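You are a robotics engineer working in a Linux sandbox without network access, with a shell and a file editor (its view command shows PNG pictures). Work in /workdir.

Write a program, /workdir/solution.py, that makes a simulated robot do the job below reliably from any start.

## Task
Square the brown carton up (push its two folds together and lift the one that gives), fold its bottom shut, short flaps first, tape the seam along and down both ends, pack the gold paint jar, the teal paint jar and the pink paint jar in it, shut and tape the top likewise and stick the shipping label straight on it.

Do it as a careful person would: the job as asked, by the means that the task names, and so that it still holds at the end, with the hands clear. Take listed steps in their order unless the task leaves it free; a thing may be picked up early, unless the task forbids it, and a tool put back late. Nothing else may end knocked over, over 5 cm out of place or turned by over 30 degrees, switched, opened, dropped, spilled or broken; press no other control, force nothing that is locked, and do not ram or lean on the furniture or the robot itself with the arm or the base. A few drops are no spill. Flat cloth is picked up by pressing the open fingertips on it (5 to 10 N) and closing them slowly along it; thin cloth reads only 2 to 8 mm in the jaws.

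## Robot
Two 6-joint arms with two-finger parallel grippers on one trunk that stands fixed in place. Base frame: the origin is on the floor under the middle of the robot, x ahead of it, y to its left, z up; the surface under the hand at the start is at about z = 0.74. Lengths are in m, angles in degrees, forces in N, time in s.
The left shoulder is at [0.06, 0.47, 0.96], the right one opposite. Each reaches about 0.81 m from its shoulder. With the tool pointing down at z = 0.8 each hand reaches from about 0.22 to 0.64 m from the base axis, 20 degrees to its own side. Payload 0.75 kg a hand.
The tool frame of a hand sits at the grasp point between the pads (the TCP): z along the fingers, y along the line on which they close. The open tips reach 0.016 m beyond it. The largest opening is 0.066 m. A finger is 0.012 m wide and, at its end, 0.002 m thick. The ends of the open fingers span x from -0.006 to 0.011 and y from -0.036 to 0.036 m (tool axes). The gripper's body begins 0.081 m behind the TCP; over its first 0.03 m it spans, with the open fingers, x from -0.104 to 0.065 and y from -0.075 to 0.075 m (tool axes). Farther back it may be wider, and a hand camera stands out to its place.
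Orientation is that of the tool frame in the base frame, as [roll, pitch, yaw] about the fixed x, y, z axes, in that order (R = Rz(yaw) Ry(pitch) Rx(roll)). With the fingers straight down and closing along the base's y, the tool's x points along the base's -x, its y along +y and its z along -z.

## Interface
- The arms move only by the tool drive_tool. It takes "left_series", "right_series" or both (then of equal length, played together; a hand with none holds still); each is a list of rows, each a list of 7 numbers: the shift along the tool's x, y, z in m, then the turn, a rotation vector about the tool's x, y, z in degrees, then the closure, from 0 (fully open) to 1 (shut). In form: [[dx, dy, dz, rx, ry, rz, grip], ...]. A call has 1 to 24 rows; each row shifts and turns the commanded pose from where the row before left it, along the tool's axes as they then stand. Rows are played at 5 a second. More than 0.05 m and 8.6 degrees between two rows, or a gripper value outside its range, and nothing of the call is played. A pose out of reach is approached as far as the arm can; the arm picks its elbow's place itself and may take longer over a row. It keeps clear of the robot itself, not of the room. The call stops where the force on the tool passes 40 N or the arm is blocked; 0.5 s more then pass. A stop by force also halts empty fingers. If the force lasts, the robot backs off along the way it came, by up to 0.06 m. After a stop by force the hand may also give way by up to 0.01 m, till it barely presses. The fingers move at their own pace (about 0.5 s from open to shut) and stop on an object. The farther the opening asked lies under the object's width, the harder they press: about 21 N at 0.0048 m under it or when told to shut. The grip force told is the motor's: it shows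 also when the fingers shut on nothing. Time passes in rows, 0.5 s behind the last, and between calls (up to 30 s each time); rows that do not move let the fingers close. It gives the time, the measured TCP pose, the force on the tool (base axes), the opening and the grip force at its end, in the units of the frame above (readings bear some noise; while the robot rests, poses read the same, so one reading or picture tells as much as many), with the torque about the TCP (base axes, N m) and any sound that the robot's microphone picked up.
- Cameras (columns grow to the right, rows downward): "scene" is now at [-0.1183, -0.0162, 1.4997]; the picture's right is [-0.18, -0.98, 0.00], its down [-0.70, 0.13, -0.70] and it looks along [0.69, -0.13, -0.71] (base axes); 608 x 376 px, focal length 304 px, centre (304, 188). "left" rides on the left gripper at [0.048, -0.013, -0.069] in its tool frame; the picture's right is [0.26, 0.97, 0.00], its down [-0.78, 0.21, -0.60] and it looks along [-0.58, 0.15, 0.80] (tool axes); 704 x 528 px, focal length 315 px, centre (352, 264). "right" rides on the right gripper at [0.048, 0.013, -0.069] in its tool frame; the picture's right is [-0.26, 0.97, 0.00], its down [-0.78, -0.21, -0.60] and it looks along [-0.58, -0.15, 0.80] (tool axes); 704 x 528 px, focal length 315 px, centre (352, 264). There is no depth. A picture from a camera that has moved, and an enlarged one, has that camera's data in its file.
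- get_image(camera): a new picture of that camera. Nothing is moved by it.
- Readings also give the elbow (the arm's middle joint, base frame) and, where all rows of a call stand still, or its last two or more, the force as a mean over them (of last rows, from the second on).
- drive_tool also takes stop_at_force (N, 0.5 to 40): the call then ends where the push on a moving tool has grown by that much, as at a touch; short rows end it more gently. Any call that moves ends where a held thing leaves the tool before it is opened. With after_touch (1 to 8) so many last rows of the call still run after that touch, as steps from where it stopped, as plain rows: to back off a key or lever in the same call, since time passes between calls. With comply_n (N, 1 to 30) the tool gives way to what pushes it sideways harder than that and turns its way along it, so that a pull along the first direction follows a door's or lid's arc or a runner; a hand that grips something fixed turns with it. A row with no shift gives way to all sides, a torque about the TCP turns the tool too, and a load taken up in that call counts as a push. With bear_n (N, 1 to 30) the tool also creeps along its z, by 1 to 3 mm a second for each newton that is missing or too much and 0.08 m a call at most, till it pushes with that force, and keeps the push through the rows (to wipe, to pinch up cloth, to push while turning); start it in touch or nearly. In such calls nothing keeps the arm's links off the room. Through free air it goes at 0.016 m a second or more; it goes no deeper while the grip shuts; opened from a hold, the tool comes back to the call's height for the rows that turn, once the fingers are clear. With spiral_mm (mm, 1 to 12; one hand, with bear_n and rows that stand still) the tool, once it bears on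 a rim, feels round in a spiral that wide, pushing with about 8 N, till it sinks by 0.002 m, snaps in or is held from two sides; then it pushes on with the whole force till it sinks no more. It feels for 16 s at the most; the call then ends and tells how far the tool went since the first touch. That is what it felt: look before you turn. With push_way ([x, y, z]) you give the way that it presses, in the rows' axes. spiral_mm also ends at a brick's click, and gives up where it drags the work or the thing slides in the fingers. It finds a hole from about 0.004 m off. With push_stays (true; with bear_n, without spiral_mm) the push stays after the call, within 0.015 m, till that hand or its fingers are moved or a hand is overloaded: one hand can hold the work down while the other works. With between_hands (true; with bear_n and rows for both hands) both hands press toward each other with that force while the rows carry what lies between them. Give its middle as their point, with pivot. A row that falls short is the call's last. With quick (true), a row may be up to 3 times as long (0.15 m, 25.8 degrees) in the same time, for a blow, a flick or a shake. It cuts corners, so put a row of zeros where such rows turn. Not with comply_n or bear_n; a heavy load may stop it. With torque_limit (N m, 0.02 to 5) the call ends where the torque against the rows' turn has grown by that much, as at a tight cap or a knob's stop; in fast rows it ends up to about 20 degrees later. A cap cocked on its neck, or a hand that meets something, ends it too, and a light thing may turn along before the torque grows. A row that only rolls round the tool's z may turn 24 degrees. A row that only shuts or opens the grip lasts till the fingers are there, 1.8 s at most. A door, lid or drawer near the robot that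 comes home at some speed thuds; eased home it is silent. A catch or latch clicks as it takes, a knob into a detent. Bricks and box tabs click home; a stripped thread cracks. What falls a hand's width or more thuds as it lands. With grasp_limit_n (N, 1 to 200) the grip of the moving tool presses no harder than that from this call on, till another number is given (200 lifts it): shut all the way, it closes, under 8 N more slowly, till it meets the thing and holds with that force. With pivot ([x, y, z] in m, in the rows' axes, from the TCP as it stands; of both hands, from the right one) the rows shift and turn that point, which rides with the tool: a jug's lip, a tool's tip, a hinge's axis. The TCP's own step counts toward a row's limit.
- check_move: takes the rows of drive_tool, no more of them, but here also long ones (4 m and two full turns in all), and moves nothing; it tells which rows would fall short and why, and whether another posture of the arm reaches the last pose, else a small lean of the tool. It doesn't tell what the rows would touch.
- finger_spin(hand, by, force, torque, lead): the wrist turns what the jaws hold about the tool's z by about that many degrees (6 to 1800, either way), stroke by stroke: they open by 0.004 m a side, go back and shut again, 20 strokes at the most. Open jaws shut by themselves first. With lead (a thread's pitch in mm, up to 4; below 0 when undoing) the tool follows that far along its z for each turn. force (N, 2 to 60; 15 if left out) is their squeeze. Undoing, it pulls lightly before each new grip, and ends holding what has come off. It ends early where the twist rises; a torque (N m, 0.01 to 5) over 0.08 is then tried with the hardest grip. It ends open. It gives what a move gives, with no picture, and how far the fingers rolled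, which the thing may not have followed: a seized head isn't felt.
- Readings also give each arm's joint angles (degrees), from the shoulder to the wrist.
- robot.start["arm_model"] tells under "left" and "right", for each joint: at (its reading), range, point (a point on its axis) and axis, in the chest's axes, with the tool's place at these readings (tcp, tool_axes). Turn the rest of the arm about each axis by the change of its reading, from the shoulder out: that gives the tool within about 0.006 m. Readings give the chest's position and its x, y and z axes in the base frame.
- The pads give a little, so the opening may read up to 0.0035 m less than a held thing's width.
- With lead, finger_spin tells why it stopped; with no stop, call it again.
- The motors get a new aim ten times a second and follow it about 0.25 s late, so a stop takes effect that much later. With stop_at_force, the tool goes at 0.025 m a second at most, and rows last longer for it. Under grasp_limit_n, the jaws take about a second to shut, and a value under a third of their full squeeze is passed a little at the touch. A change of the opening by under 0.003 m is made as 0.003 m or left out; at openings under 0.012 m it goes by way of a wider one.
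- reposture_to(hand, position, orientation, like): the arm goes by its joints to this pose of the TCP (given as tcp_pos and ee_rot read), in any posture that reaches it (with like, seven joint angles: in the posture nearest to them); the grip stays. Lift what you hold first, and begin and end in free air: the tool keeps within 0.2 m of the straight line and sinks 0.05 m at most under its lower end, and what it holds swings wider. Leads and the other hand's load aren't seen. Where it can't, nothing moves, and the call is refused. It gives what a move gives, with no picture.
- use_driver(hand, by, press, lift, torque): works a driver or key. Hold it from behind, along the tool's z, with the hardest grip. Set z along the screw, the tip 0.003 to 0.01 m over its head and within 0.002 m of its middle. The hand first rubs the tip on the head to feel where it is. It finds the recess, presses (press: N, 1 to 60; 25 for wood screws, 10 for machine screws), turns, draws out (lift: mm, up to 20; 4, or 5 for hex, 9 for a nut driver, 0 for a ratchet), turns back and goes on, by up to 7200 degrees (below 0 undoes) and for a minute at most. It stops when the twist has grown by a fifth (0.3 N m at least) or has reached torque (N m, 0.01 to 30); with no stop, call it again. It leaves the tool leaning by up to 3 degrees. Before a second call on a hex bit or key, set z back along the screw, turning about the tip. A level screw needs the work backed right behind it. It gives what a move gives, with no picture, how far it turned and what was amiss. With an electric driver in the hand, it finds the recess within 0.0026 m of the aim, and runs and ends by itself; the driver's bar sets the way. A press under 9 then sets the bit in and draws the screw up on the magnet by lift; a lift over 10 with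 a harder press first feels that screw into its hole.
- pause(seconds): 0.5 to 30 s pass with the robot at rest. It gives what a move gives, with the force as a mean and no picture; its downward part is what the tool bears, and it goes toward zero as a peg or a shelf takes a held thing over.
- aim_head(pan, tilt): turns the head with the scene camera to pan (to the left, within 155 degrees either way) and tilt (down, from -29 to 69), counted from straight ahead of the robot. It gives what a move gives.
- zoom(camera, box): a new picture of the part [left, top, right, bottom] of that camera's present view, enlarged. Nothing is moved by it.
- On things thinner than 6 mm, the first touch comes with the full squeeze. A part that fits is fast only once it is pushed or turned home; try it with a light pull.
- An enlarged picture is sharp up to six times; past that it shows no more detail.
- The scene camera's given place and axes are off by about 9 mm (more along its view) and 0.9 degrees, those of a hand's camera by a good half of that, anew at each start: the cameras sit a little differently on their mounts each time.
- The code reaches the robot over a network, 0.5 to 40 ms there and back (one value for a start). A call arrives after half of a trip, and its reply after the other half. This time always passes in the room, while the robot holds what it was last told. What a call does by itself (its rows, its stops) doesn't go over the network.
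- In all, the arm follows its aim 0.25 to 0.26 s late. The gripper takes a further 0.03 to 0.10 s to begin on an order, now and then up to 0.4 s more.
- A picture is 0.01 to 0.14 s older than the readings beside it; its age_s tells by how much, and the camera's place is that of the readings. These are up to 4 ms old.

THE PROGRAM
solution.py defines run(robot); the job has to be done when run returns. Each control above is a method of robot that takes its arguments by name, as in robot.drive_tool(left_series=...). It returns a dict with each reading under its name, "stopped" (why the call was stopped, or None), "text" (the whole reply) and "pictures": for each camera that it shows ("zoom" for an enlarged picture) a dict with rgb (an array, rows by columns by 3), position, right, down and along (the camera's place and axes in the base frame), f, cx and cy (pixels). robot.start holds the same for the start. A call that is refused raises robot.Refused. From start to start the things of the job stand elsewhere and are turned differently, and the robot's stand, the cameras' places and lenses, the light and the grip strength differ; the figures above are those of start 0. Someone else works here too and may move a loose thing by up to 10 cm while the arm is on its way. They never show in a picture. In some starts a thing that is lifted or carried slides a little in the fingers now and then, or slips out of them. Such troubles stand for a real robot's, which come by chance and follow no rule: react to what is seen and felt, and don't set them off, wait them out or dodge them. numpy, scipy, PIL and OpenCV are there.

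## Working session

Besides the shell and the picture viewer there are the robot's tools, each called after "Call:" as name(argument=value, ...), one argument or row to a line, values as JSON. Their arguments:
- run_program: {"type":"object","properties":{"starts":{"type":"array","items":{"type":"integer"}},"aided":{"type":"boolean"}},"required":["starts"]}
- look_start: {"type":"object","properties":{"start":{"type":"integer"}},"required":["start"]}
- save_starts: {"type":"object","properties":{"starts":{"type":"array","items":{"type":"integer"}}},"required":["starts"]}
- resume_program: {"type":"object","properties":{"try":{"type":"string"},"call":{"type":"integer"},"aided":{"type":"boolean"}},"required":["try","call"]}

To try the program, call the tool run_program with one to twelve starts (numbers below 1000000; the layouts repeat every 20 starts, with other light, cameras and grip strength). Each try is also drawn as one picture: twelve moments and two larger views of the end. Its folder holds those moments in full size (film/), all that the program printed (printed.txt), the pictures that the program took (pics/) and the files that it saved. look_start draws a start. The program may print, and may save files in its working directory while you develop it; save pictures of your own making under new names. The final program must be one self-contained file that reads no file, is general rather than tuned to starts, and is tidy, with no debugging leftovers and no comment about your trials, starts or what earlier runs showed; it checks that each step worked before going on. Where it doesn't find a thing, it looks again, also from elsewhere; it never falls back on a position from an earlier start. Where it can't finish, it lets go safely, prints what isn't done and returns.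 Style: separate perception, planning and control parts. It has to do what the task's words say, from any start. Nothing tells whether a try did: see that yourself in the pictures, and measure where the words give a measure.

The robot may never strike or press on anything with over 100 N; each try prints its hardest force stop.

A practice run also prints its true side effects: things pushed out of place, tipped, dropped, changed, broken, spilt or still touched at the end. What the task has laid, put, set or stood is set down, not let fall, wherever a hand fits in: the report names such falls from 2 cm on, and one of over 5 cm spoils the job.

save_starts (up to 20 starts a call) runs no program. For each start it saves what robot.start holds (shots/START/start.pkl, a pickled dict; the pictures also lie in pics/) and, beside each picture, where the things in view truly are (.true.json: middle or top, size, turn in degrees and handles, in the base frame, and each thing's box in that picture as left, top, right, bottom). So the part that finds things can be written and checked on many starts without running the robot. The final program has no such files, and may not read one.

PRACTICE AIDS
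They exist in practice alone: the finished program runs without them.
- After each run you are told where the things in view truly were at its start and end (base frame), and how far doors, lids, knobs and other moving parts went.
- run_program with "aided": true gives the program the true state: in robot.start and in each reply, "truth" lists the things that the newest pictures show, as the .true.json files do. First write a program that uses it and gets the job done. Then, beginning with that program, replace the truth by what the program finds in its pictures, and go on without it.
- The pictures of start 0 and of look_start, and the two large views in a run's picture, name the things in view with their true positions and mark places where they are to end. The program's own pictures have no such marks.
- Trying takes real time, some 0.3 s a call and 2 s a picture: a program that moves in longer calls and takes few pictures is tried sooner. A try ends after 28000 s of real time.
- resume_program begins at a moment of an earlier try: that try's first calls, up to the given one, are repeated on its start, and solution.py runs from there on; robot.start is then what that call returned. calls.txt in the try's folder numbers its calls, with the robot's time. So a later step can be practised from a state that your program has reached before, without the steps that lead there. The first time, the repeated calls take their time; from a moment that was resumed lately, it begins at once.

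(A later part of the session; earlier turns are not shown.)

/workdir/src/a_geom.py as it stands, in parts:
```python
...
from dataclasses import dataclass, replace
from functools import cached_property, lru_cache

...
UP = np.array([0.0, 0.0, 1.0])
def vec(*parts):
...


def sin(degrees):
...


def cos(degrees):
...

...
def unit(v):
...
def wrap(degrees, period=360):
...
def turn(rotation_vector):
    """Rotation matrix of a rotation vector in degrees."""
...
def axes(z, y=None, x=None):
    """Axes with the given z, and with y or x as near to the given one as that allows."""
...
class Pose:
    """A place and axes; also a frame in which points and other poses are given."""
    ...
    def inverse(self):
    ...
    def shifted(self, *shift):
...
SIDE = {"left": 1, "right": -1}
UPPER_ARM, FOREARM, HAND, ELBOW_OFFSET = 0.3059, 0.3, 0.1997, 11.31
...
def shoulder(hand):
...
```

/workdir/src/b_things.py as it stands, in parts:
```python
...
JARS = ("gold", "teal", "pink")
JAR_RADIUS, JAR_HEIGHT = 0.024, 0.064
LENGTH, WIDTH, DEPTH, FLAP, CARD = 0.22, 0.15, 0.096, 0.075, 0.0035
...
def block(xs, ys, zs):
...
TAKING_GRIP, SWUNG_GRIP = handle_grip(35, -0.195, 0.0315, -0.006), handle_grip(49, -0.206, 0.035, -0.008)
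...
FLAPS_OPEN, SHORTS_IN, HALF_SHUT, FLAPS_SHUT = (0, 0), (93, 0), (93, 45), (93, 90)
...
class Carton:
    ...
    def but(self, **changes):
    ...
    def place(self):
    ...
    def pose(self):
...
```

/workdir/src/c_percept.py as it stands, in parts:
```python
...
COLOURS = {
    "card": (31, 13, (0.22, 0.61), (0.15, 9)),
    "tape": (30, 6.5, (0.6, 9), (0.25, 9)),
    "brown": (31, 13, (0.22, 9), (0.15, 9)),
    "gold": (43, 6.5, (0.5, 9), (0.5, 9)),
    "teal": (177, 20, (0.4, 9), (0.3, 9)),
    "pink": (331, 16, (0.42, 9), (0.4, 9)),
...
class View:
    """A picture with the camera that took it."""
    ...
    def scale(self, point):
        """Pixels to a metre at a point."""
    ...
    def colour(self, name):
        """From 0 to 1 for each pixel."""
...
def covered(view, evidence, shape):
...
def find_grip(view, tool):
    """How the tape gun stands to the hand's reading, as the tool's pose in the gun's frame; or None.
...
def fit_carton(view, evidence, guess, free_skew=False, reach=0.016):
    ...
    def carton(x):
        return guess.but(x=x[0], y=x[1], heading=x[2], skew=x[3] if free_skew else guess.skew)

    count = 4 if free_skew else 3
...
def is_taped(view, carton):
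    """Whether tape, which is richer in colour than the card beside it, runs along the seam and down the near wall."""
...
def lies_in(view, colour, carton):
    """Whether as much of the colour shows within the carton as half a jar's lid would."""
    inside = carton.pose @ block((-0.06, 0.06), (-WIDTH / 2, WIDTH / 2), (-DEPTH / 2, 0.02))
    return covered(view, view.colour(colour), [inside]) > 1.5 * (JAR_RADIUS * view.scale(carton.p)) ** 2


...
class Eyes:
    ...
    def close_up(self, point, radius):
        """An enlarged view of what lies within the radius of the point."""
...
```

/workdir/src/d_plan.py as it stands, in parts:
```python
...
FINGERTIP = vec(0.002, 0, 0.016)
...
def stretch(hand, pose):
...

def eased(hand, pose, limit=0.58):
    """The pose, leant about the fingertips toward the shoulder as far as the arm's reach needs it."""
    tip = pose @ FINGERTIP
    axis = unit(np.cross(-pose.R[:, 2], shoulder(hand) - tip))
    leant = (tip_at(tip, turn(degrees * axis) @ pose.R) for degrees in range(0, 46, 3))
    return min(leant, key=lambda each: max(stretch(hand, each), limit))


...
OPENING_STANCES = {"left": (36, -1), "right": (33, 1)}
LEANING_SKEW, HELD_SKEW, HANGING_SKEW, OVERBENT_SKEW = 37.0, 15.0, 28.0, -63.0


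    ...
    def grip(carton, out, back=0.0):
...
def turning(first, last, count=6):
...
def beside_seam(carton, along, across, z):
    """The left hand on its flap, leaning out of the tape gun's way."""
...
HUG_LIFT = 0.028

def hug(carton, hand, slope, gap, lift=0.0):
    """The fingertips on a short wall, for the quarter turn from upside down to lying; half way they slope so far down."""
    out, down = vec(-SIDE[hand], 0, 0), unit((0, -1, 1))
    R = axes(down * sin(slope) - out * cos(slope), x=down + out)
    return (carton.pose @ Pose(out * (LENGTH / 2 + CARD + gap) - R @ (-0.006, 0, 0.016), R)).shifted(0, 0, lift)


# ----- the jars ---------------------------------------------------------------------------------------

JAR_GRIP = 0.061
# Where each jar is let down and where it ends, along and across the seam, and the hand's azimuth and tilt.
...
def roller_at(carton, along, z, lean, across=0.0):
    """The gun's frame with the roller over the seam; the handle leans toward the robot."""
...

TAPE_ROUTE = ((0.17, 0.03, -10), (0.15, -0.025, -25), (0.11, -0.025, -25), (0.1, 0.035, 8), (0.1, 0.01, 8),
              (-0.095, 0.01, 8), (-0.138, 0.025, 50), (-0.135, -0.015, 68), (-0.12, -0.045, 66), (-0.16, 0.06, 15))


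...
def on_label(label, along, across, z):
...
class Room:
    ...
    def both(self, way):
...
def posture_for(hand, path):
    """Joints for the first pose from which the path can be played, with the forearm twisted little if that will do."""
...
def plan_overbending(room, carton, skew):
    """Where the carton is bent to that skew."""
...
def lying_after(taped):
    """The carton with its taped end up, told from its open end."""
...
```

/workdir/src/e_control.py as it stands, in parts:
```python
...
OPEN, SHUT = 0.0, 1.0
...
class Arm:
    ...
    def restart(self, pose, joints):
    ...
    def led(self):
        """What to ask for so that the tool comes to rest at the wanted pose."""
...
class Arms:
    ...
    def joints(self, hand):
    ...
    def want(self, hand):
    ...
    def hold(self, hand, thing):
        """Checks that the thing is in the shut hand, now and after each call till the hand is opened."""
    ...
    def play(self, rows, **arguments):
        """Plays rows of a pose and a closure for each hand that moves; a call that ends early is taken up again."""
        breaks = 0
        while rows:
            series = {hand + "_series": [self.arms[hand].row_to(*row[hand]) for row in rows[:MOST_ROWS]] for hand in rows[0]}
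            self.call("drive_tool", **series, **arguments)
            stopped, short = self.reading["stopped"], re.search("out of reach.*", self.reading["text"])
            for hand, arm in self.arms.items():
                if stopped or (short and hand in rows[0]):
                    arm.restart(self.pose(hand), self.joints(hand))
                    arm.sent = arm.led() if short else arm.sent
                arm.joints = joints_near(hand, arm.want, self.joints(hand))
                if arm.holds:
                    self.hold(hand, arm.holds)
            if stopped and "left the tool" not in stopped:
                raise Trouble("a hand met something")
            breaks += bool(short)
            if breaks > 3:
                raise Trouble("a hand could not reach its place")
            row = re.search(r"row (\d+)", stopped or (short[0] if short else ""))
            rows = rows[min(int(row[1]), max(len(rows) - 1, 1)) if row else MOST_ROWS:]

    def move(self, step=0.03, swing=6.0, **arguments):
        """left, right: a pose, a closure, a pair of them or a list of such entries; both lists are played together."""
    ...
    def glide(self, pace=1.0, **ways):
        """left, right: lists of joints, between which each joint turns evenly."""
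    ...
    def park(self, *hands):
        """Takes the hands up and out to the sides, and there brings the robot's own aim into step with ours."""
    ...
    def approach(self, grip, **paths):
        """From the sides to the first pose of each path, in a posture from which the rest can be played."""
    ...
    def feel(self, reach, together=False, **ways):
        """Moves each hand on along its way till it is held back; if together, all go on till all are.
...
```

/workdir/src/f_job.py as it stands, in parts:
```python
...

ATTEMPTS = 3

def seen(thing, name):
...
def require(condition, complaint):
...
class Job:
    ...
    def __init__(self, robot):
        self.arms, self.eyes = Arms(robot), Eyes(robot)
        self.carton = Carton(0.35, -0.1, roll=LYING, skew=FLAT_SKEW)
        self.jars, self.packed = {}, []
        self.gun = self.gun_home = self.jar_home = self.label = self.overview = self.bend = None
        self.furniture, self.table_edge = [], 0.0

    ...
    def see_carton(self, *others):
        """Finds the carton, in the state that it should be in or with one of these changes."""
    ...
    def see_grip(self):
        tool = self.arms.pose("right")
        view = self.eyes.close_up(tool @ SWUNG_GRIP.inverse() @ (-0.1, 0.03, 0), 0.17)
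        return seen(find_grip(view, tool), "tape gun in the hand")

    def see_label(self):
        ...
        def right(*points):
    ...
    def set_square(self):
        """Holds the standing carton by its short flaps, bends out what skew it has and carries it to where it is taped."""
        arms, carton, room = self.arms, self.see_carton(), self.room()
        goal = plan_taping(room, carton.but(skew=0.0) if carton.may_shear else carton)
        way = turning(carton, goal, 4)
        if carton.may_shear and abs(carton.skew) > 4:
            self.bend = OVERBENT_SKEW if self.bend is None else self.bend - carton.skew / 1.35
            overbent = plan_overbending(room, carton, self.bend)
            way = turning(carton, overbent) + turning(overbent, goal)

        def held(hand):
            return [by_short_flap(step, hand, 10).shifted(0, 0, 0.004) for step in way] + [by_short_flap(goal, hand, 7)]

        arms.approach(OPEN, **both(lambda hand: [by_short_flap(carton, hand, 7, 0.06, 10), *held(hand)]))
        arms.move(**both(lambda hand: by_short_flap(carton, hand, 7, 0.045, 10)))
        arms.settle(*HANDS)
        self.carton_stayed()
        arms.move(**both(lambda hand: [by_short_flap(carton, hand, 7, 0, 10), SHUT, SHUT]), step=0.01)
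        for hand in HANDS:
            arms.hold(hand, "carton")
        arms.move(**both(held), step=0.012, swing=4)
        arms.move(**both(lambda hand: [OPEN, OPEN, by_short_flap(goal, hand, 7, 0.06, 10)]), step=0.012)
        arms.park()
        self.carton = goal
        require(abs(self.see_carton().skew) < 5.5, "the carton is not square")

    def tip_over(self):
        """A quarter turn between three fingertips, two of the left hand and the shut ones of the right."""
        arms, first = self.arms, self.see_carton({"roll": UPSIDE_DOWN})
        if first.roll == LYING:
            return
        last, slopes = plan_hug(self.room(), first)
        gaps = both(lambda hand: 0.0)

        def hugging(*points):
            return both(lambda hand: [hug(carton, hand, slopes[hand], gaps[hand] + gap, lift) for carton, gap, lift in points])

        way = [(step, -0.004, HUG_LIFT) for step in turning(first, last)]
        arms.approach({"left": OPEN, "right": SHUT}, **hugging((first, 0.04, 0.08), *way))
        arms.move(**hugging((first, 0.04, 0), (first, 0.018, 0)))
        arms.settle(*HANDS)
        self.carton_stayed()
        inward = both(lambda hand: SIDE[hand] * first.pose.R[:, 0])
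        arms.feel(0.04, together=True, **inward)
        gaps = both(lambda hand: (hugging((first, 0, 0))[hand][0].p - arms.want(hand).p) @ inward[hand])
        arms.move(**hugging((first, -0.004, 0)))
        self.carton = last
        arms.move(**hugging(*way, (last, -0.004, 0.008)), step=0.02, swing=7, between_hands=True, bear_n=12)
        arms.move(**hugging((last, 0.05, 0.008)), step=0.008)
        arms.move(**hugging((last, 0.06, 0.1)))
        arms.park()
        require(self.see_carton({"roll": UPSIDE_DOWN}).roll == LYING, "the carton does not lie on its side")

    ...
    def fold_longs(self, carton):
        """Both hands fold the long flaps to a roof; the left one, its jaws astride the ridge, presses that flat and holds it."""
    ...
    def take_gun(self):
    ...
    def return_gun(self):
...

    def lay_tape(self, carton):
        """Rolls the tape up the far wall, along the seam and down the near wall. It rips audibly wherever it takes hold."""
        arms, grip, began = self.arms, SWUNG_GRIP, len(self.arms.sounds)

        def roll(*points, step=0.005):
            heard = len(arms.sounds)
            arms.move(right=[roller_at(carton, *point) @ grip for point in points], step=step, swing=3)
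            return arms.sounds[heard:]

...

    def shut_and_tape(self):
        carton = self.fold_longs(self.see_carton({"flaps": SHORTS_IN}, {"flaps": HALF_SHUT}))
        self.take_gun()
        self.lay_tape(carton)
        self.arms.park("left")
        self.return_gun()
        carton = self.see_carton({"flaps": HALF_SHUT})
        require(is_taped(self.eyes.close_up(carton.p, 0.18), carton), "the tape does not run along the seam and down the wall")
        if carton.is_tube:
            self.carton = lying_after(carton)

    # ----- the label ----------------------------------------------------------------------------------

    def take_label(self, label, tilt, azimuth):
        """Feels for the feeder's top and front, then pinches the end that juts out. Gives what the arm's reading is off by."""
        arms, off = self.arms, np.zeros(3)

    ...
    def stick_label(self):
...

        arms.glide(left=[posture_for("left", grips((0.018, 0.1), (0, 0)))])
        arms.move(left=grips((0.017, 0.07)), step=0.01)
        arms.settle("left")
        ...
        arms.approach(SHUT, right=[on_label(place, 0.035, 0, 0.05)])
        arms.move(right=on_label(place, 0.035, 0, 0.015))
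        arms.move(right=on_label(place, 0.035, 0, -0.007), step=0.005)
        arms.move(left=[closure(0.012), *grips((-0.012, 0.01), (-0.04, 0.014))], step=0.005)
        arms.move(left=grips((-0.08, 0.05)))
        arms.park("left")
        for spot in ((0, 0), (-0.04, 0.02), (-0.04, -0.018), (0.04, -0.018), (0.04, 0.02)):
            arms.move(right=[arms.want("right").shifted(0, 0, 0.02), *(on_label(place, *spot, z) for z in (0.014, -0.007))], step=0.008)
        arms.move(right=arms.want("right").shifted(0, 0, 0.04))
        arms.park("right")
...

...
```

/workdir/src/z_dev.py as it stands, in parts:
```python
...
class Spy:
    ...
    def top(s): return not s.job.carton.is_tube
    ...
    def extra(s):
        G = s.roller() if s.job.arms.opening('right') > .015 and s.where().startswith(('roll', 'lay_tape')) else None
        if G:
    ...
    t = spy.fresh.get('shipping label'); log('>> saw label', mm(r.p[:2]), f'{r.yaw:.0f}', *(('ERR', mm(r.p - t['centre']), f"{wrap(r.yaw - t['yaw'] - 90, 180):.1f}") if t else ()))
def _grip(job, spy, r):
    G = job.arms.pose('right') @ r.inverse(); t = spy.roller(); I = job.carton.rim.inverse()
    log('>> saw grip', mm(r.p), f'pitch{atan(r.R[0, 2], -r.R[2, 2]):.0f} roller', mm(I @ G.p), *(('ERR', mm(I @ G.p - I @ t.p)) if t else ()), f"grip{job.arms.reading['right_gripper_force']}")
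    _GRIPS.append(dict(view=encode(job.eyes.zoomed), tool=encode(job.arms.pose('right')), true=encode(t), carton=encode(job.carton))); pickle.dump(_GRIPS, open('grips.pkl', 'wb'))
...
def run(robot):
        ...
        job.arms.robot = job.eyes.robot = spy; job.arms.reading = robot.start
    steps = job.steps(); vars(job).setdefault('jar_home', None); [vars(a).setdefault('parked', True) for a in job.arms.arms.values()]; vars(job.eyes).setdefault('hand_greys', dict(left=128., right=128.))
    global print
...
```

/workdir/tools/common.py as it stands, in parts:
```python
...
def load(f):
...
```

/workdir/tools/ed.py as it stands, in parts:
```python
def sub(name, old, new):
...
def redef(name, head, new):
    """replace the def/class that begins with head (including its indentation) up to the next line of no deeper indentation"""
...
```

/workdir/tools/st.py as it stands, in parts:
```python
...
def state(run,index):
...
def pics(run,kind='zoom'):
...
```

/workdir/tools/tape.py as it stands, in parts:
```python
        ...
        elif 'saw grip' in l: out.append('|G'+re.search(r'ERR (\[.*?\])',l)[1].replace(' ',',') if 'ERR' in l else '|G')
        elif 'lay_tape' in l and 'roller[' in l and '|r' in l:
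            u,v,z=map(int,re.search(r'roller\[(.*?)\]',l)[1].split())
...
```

```bash
cd /workdir; ls runs/103_start30/pics | grep left.png | tail -4; python3 - <<'E'
import pickle
for s in (39,35):
    h=pickle.load(open(f'/workdir/runs/103_start{s}/truth.pkl','rb'))
    c='gold' if s==39 else 'teal'
    for n in sorted(h):
        t=h[n].get(c+' paint jar')
        if t and 39<=n<=47: print(s,n,t['centre'],t['tilt'])
E
python3 tools/mont.py v/a.png 2 520 $(ls runs/103_start30/pics/*left.png | tail -4 | sed -n '1p;3p')
```

```text
379_left.png
389_left.png
400_left.png
418_left.png
39 39 [0.44, -0.042, 0.772] 0
39 40 [0.44, -0.042, 0.772] 0
39 41 [0.439, -0.043, 0.772] 1
39 42 [0.428, -0.051, 0.772] 0
39 43 [0.428, -0.051, 0.772] 0
39 44 [0.428, -0.051, 0.772] 0
39 45 [0.428, -0.051, 0.772] 0
39 46 [0.428, -0.051, 0.772] 0
39 47 [0.428, -0.051, 0.772] 0
35 39 [0.416, 0.105, 0.772] 1
35 40 [0.412, 0.105, 0.772] 0
35 41 [0.412, 0.105, 0.772] 0
35 42 [0.412, 0.105, 0.772] 0
35 43 [0.412, 0.105, 0.772] 0
35 44 [0.412, 0.105, 0.772] 0
35 45 [0.412, 0.105, 0.772] 0
35 46 [0.412, 0.105, 0.772] 0
35 47 [0.412, 0.105, 0.772] 0
```

View /workdir/v/a.png

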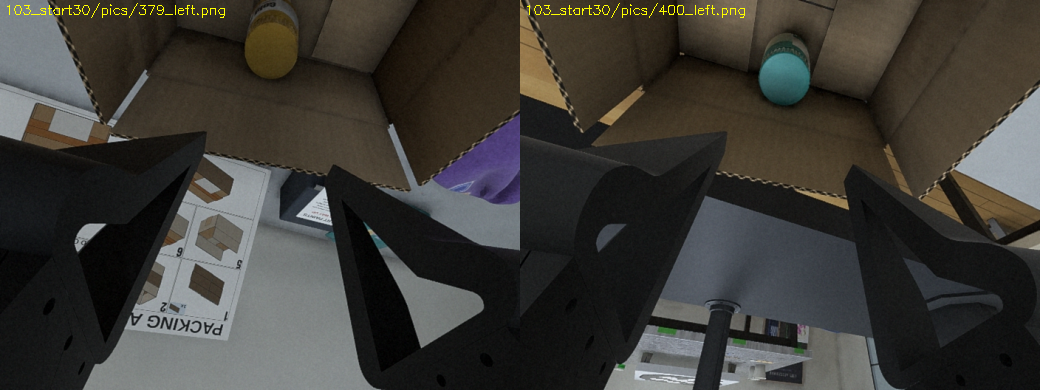

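```bash
cd /workdir
for r in runs/103_*; do grep -B1 -E '!! (stopped|REFUSED| *out of|.*would meet)' $r/log.txt | grep -vE '^--' | paste - - | awk -v r=${r:14} '{ $3=""; s=$0; sub(/\|.*!!/,"!!",s); print r, substr(s,1,150)}'; done | grep -vE "^(41|35|38) #(2[7-9]|[789])" | head -20
cat > /tmp/a.py <<'E'
exec(open('tools/st.py').read())
for d in sorted(glob.glob('runs/10[23]_*')):
    if not os.path.exists(d+'/st_12.pkl'): continue
    job,T=state(d[5:],12); out=''
    for p in pics(d[5:],'left')[-7:]:
        if 0.95<p['position'][2]<1.1 and abs(p['position'][1]-.08)<.2:
            v=View(p,grey=job.eyes.hand_greys['left']); c=job.carton
            inside=c.pose@block((-0.06,0.06),(-WIDTH/2,WIDTH/2),(-DEPTH/2,0.02))
            r=lambda col: round(covered(v,v.colour(col),[inside])/(JAR_RADIUS*v.scale(c.p))**2,1)
            a=[r(k) for k in JARS]; old=dict(COLOURS); COLOURS['teal']=(177,20,(.26,9),(.3,9)); b=r('teal'); COLOURS.update(old)
            out+=f' {a}{b}'
    print(d[5:],out)
E
python3 /tmp/a.py
```

```text
30 #180 fold_shorts:1822  p[290 -31 898] e[1 -3 0] F[0 -2 1] w24.8 !! stopped in row 15 (right hand): the held thing left the tool; the commanded pose is
31 #191 fold_shorts:1822  p[279 -24 901] e[4 -3 3] F[3 -5 4] w23.5 !! stopped in row 15 (right hand): the held thing left the tool; the commanded pose is
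31 #298 tip_over:1797  p[375 54 930] e[-23 -18 98] r[4 -27 13] F[7 -4 3] w65.5 !! stopped in row 5 (left hand): the force on the tool passed its limit at
31 #454 fold_shorts:1822  p[291 -47 831] e[4 -5 4] F[2 -3 1] w24.5 !! stopped in row 15 (left hand): the held thing left the tool; the commanded pose is 
32 #201 fold_shorts:1822  p[275 -37 900] e[4 -4 2] F[4 -8 6] w24.0 !! stopped in row 15 (right hand): the held thing left the tool; the commanded pose is
33 #419 fold_shorts:1822  p[288 -57 830] e[3 -4 4] F[4 -6 2] w24.6 !! stopped in row 15 (right hand): the held thing left the tool; the commanded pose is
35 #40 clear_jar:1597  p[408 155 883] e[40 -385 -3] r[0 0 -52] F[0 0 0] w0.0 #40 !! stopped in row 5 (left hand): the held thing left the tool; the comma
39 #42 clear_jar:1597  p[428 18 885] e[60 -422 -1] r[0 0 -42] F[-7 9 -2] w0.0 !! stopped in row 6 (left hand): the held thing left the tool; the commande
41 #190 fold_shorts:1822  p[272 -37 898] e[3 -3 0] F[4 -9 3] w23.9 !! stopped in row 15 (left hand): the held thing left the tool; the commanded pose is 
41 #248 lay_tape:1927  p[130 113 992] e[-11 10 -24] r[-2 1 -1] F[4 -18 -5] w21.7 !! stopped in row 4 (right hand): the force on the tool passed its limit
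102_start24  [np.float64(2.4), np.float64(0.0), np.float64(0.0)]0.0 [np.float64(0.0), np.float64(1.8), np.float64(0.0)]2.3 [np.float64(0.6), np.float64(1.8), np.float64(3.3)]2.3
102_start27  [np.float64(2.1), np.float64(0.0), np.float64(0.0)]0.0 [np.float64(0.0), np.float64(1.9), np.float64(0.0)]2.2 [np.float64(0.3), np.float64(1.8), np.float64(3.3)]2.2
103_start30  [np.float64(2.2), np.float64(0.0), np.float64(0.0)]0.0 [np.float64(0.0), np.float64(1.0), np.float64(0.0)]1.6
103_start31  [np.float64(2.6), np.float64(0.0), np.float64(0.0)]0.0 [np.float64(0.0), np.float64(1.7), np.float64(0.0)]2.5 [np.float64(0.0), np.float64(1.9), np.float64(3.6)]2.5
103_start32  [np.float64(2.6), np.float64(0.0), np.float64(0.0)]0.0 [np.float64(0.0), np.float64(1.7), np.float64(0.0)]2.4 [np.float64(0.0), np.float64(1.4), np.float64(3.5)]2.5
103_start33  [np.float64(2.4), np.float64(0.0), np.float64(0.0)]0.0 [np.float64(0.0), np.float64(1.9), np.float64(0.0)]2.2 [np.float64(0.5), np.float64(1.9), np.float64(3.3)]2.3
```

```bash
cd /workdir; cat > /tmp/e.py <<'E'
exec(open('tools/ed.py').read())
# control: after any stop the robot holds where it is
sub('e_','''                    arm.restart(self.pose(hand), self.joints(hand))
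                    arm.sent = arm.led() if short else arm.sent
''','''                    arm.restart(self.pose(hand), self.joints(hand))
                    arm.sent = arm.led()
''')
# perception
sub('c_','"teal": (177, 20, (0.4, 9), (0.3, 9))','"teal": (177, 20, (0.33, 9), (0.3, 9))')
sub('c_','''        return guess.but(x=x[0], y=x[1], heading=x[2], skew=x[3] if free_skew else guess.skew)
''','''        heading = guess.heading + wrap(x[2] - guess.heading, 180)
        return guess.but(x=x[0], y=x[1], heading=heading, skew=x[3] if free_skew else guess.skew)
''')
sub('c_','''    """Whether as much of the colour shows within the carton as half a jar's lid would."""''','''    """Whether a fair part of a jar of that colour shows within the carton."""''')
sub('c_','> 1.5 * (JAR_RADIUS * view.scale(carton.p)) ** 2','> 0.6 * (JAR_RADIUS * view.scale(carton.p)) ** 2')
# planning
redef('d_','def eased','''def eased(hand, pose, limit, pivot=FINGERTIP):
    """The pose, leant about a point of the tool toward the shoulder as far as the arm's reach needs it."""
    point = pose @ pivot
    axis = unit(np.cross(pose @ (0, 0, -HAND) - point, shoulder(hand) - point))
    leant = (Pose(point, turn(degrees * axis) @ pose.R) @ Pose(-pivot) for degrees in range(46))
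    return next((each for each in leant if stretch(hand, each) < limit), pose)
''')
sub('d_','''LEANING_SKEW, HELD_SKEW, HANGING_SKEW, OVERBENT_SKEW = 37.0, 15.0, 28.0, -63.0
''','''LEANING_SKEW, HELD_SKEW, HANGING_SKEW, SQUARE_SKEW = 37.0, 15.0, 28.0, 6.0
OVERBENT_SKEWS = (-65.0, -73.0, -80.0)
''')
redef('d_','def hug(','''def hug(carton, hand, slope, gap, lift=0.0):
    """The shut fingers on a short wall, for the quarter turn from upside down to lying; half way they slope so far down.

    They bear near the edge that ends on top, so that the carton's own weight turns it the right way.
    """
    out, down = vec(-SIDE[hand], 0, 0), unit((0, -1, 1))
    R = axes(down * sin(slope) - out * cos(slope), x=down + out)
    point = out * (LENGTH / 2 + CARD + gap) + (0, 0.048, 0)
    return (carton.pose @ Pose(point - R @ (-0.006, 0, 0.016), R)).shifted(0, 0, lift)
''')
sub('d_','''TAPE_ROUTE = ((0.17, 0.03, -10), (0.15, -0.025, -25), (0.11, -0.025, -25), (0.1, 0.035, 8), (0.1, 0.01, 8),
              (-0.095, 0.01, 8), (-0.138, 0.025, 50), (-0.135, -0.015, 68), (-0.12, -0.045, 66), (-0.16, 0.06, 15))
''','''def taping(carton, grip, *point):
    """The right hand that holds the gun so; at full stretch the robot would take its own friction for a collision."""
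    return eased("right", roller_at(carton, *point) @ grip, 0.57, grip.inverse().p)


TAPE_ROUTE = ((0.17, 0.03, -10), (0.15, -0.025, -25), (0.11, -0.025, -25), (0.1, 0.035, 8), (0.1, 0.01, 8),
              (-0.095, 0.01, 8), (-0.145, 0.025, 50), (-0.145, -0.015, 68), (-0.12, -0.045, 66), (-0.16, 0.06, 15))
''')
# job
sub('f_','ATTEMPTS = 3','ATTEMPTS = 4')
sub('f_','''        self.jars, self.packed = {}, []
        self.gun = self.gun_home = self.jar_home = self.label = self.overview = self.bend = None
''','''        self.jars, self.packed, self.overbends = {}, [], list(OVERBENT_SKEWS)
        self.gun = self.gun_home = self.grip = self.jar_home = self.label = self.overview = None
''')
sub('f_','''        return seen(find_grip(view, tool), "tape gun in the hand")
''','''        self.grip = seen(find_grip(view, tool), "tape gun in the hand")
''')
sub('f_','''        if carton.may_shear and abs(carton.skew) > 4:
            self.bend = OVERBENT_SKEW if self.bend is None else self.bend - carton.skew / 1.35
            overbent = plan_overbending(room, carton, self.bend)
''','''        if carton.skew > SQUARE_SKEW and self.overbends:
            overbent = plan_overbending(room, carton, self.overbends[0])
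''')
sub('f_','''        arms.move(**both(held), step=0.012, swing=4)
''','''        arms.move(**both(held), step=0.012, swing=4)
        del self.overbends[:1]
''')
sub('f_','''        require(abs(self.see_carton().skew) < 5.5, "the carton is not square")
''','''        skew = self.see_carton().skew
        require(abs(skew) <= SQUARE_SKEW * (1 if skew > 0 and self.overbends else 2), "the carton is not square")
''')
sub('f_','''        """A quarter turn between three fingertips, two of the left hand and the shut ones of the right."""''','''        """A quarter turn between the fingertips of both hands."""''')
sub('f_','''        arms.approach({"left": OPEN, "right": SHUT}, **hugging((first, 0.04, 0.08), *way))''','''        arms.approach(SHUT, **hugging((first, 0.04, 0.08), *way))''')
sub('f_','''        way = [(step, -0.004, HUG_LIFT) for step in turning(first, last)]''','''        way = [(step, -0.002, HUG_LIFT) for step in turning(first, last)]''')
sub('f_','''        arms.move(**hugging((first, -0.004, 0)))''','''        arms.move(**hugging((first, -0.002, 0)))''')
sub('f_','''(last, -0.004, 0.008)), step=0.02, swing=7, between_hands=True, bear_n=12)
        arms.move(**hugging((last, 0.05, 0.008)), step=0.008)''','''(last, -0.002, 0.002)), step=0.02, swing=7, between_hands=True, bear_n=9)
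        arms.move(**hugging((last, 0.05, 0.002)), step=0.008)''')
redef('f_','    def lay_tape','''    def roll(self, carton, *points, step=0.005):
        """Takes the roller through the points and gives what was heard: the tape rips wherever it takes hold."""
        heard = len(self.arms.sounds)
        self.arms.move(right=[taping(carton, self.grip, *point) for point in points], step=step, swing=3)
        return self.arms.sounds[heard:]

    def press(self, carton, points, where):
        """Goes on through the points till the tape takes hold, and gives that point."""
        point = next((point for point in points if "rip" in self.roll(carton, point)), None)
        require(point is not None, f"the tape did not stick to the {where}")
        return point

    def tape_far_wall(self, carton):
        """Presses the tape on, rolls it down the wall and up to the edge, and ends over the top."""
        roll, self.grip = partial(self.roll, carton), SWUNG_GRIP
        self.arms.glide(right=[posture_for("right", [taping(carton, self.grip, *point) for point in TAPE_ROUTE])])
        roll((0.16, 0.04, -20), step=0.02)
        self.see_grip()
        roll((0.16, 0.04, -25), (0.15, -0.018, -25), step=0.02)
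        along, *_ = self.press(carton, [(u, -0.018, -25) for u in np.arange(0.118, 0.07, -0.005)], "far wall")
        for push in (0.004, 0.009, 0.014):
            roll((along - push, -0.018, -25), (along - push, -0.034, -25))
            roll((along - push, -0.016, -25))
            held = "rip" in roll((along - push, 0.016, -25))
            roll((0.13, 0.022, -25), step=0.01)
            if held:
                break
            roll((0.145, 0.02, -25), (0.14, -0.018, -25), step=0.01)
        roll((0.13, 0.04, -20), (0.112, 0.045, -5), (0.1, 0.045, 8), step=0.01)

    def tape_top(self, carton):
        """On the way the left hand leaves the seam to the roller and rests lightly beside it."""
        arms, roll = self.arms, partial(self.roll, carton)
        self.see_grip()
        roll((0.09, 0.03, 8), step=0.01)
        z = self.press(carton, [(0.09, z, 8) for z in np.arange(0.008, -0.025, -0.005)], "top")[1] - 0.004
        roll((0.09, z, 8), (0.045, z, 8))
        arms.move(left=[arms.want("left").shifted(0, 0, 0.03), SHUT, beside_seam(carton, -0.04, 0.08, 0.04),
                        beside_seam(carton, 0, 0.08, 0.025)], step=0.015)
        roll((-0.03, z, 8))
        arms.move(left=beside_seam(carton, 0, 0.05, 0.018), step=0.008)
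        arms.feel(0.04, left=-UP)
        arms.move(left=arms.want("left").shifted(0, 0, -0.004))
        roll((-0.095, z, 8))
        roll((-0.1, 0.03, 8), (-0.12, 0.033, 25), (-0.138, 0.028, 50), (-0.137, 0.015, 64), step=0.008)

    def tape_near_wall(self, carton, began):
        """Rolling down this wall cuts the tape off; till then it must have held together."""
        roll = partial(self.roll, carton)
        self.see_grip()
        roll((-0.137, 0.012, 64), (-0.127, -0.002, 68), step=0.008)
        points = [(-0.105 + 0.01 * k, 0.002 + 0.0055 * k, 70 + 2 * k, 0.003 + 0.004 * k) for k in range(5)]
        along, z, *stance = self.press(carton, points, "near wall")
        whole = "snap" not in self.arms.sounds[began:]
        any("snap" in roll((along, z - down, *stance)) for down in (0.02, 0.032, 0.044))
        roll((-0.13, 0, 68), (-0.15, 0.04, 40), (-0.16, 0.06, 15), step=0.01)
        roll((-0.1, 0.1, 0), (0.06, 0.12, -10), step=0.02)
        return whole
''')
redef('f_','    def shut_and_tape','''    def shut_and_tape(self):
        arms, carton = self.arms, self.fold_longs(self.see_carton({"flaps": SHORTS_IN}, {"flaps": HALF_SHUT}))
        self.take_gun()
        self.tape_far_wall(carton)
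        began = len(arms.sounds)
        self.tape_top(carton)
        whole = self.tape_near_wall(carton, began)
        arms.move(left=[beside_seam(carton, 0, 0.055, 0.028), (beside_seam(carton, 0, 0.06, 0.05), OPEN), OPEN], step=0.01)
        arms.park("left")
        self.return_gun()
        carton = self.see_carton({"flaps": HALF_SHUT})
        require(whole, "the tape tore off")
        require(is_taped(self.eyes.close_up(carton.p, 0.18), carton), "the tape does not run along the seam and down the wall")
        if carton.is_tube:
            self.carton = lying_after(carton)
''')
sub('f_','''        arms.move(right=on_label(place, 0.035, 0, 0.015))
        arms.move(right=on_label(place, 0.035, 0, -0.007), step=0.005)
''','''        arms.move(right=on_label(place, 0.035, 0, 0.018))
        arms.feel(0.04, right=-UP)
        down = (place.inverse() @ arms.want("right") @ FINGERTIP)[2] - 0.001
''')
sub('f_','''for z in (0.014, -0.007))], step=0.008)''','''for z in (down + 0.02, down))], step=0.008)''')
sub('a_','from functools import cached_property, lru_cache','from functools import cached_property, lru_cache, partial')
sub('z_','''def _grip(job, spy, r):
''','''def _grip(job, spy, r):
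    r = job.grip
''')
sub('z_',"startswith(('roll', 'lay_tape'))","startswith(('roll', 'tape_'))")
sub('z_',"vars(job).setdefault('jar_home', None);","vars(job).setdefault('jar_home', None); vars(job).setdefault('overbends', list(OVERBENT_SKEWS));")
E
python3 /tmp/e.py; grep -n "eased(" src/*.py; sed -i "s/'lay_tape' in l/' roll:' in l/" tools/tape.py; ATT=3 BLIND=False tools/b.sh 99; timeout 560 python3 tools/study.py t 0 2 3 4 7 9 12 14 1 10 11 16 | cut -c1-260
```

```text
src/d_plan.py:27:def eased(hand, pose, limit, pivot=FINGERTIP):
src/d_plan.py:129:    R = eased("left", tip_at(rim @ (HOLD_AT, 0, -0.013), aimed(rim.yaw - 22, 30)), 0.575).R
src/d_plan.py:211:    return eased("right", roller_at(carton, *point) @ grip, 0.57, grip.inverse().p)
0 0.0,0.0 flat [306 -272]3 | tape [362 -88]56 0.0 | hug [408 -30]8 [48 42] 0.0+0.0 | stand [306 45]-0 0.0 | tape [351 -118]50 0.0 | label [32 -11] 0.0 14s
2 0.0,0.05 flat [378 -250]0 | tape [362 -88]56 0.0 | hug [408 -30]8 [48 42] 0.0+0.0 | stand [336 60]12 0.0 | tape [351 -118]50 0.0 | label [28 -5] 0.0 13s
3 0.0,0.2 flat [353 -103]-24 | tape [362 -88]56 0.0 | hug [408 -30]8 [48 42] 0.0+0.0 | stand [366 82]10 0.0 | tape [351 -118]50 0.0 | label [15 0] 0.0 12s
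4 0.0,0.1 flat [345 -214]13 | tape [362 -88]56 0.0 | hug [408 -40]8 [48 41] 0.0+0.0 | stand [310 45]16 0.06 | tape [348 -125]48 0.03 | label [16 0] 0.0 13s
7 0.0,0.0 flat [369 -238]-10 | tape [362 -88]56 0.0 | hug [408 -30]8 [48 42] 0.0+0.0 | stand [306 45]-0 0.0 | tape [351 -118]50 0.02 | label [31 -6] 0.01 12s
9 0.0,0.1 flat [381 -182]-13 | tape [362 -88]56 0.0 | hug [408 -30]8 [48 42] 0.0+0.0 | stand [366 82]10 0.0 | tape [351 -118]50 0.0 | label [27 -18] 0.01 13s
12 0.0,0.15 flat [331 -91]21 | tape [362 -88]56 0.0 | hug [408 -30]8 [48 42] 0.0+0.0 | stand [366 82]10 0.0 | tape [359 -110]51 0.0 | label [15 0] 0.0 12s
14 0.0,0.1 flat [378 -200]0 | tape [362 -88]56 0.0 | hug [408 -30]8 [48 42] 0.0+0.0 | stand [359 75]12 0.0 | tape [351 -118]50 0.0 | label [15 -2] 0.0 13s
1 0.05,0.05 flat [398 -297]-9 | tape [362 -88]56 0.0 | hug [408 -30]8 [48 42] 0.0+0.0 | stand [359 75]12 0.0 | tape [385 -103]52 0.0 | label [18 -4] 0.0 12s
10 0.1,0.2 flat [405 -53]2 | tape [378 -80]54 0.06 | hug [408 -30]8 [48 42] 0.01+0.0 | stand [381 98]10 0.0 | tape [385 -103]52 0.0 | label [15 0] 0.0 12s
11 0.1,0.15 flat [478 -150]0 | tape [378 -80]54 0.06 | hug [408 -30]8 [48 42] 0.01+0.0 | stand [381 98]10 0.0 | tape [385 -103]52 0.0 | label [15 0] 0.0 13s
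16 0.05,0.05 flat [428 -229]4 | tape [362 -88]56 0.0 | hug [408 -30]8 [48 42] 0.0+0.0 | stand [359 75]12 0.0 | tape [385 -103]52 0.0 | label [15 0] 0.0 13s
```

```bash
cd /workdir && ls && cat tools/b.sh && wc -l src/*.py solution.py && ls runs | tail -5
```

```text
__pycache__
dev
log.txt
old
pics
runs
shots
solution.py
src
start0
tools
v
#!/bin/bash
# b.sh STOP [RESUME run-dir index] : development build ; b.sh final : the clean program
cd /workdir
for f in a_geom b_things c_percept d_plan e_control f_job; do cat src/$f.py; [ $f != f_job ] && echo && echo; done > solution.py
if [ "$1" != final ]; then
  R=None; [ -n "$2" ] && D=runs/$2 && { [ -d $D ] || D=$(ls -d runs/$2* | head -1); } && R="'/workdir/$D/st_$3.pkl'" && grep "^=== $3 " $D/log.txt
  echo "STOP, RESUME, BLIND_END = ${1:-99}, $R, ${BLIND:-True}; ATTEMPTS = ${ATT:-3}" >> solution.py; cat src/z_dev.py >> solution.py; [ -f dev/patch.py ] && cat dev/patch.py >> solution.py
fi
python3 -m py_compile solution.py
   184 src/a_geom.py
   149 src/b_things.py
   405 src/c_percept.py
   512 src/d_plan.py
   211 src/e_control.py
   609 src/f_job.py
   160 src/z_dev.py
  2241 solution.py
  4471 total
103_start38
103_start39
103_start40
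103_start41
103_start42
```

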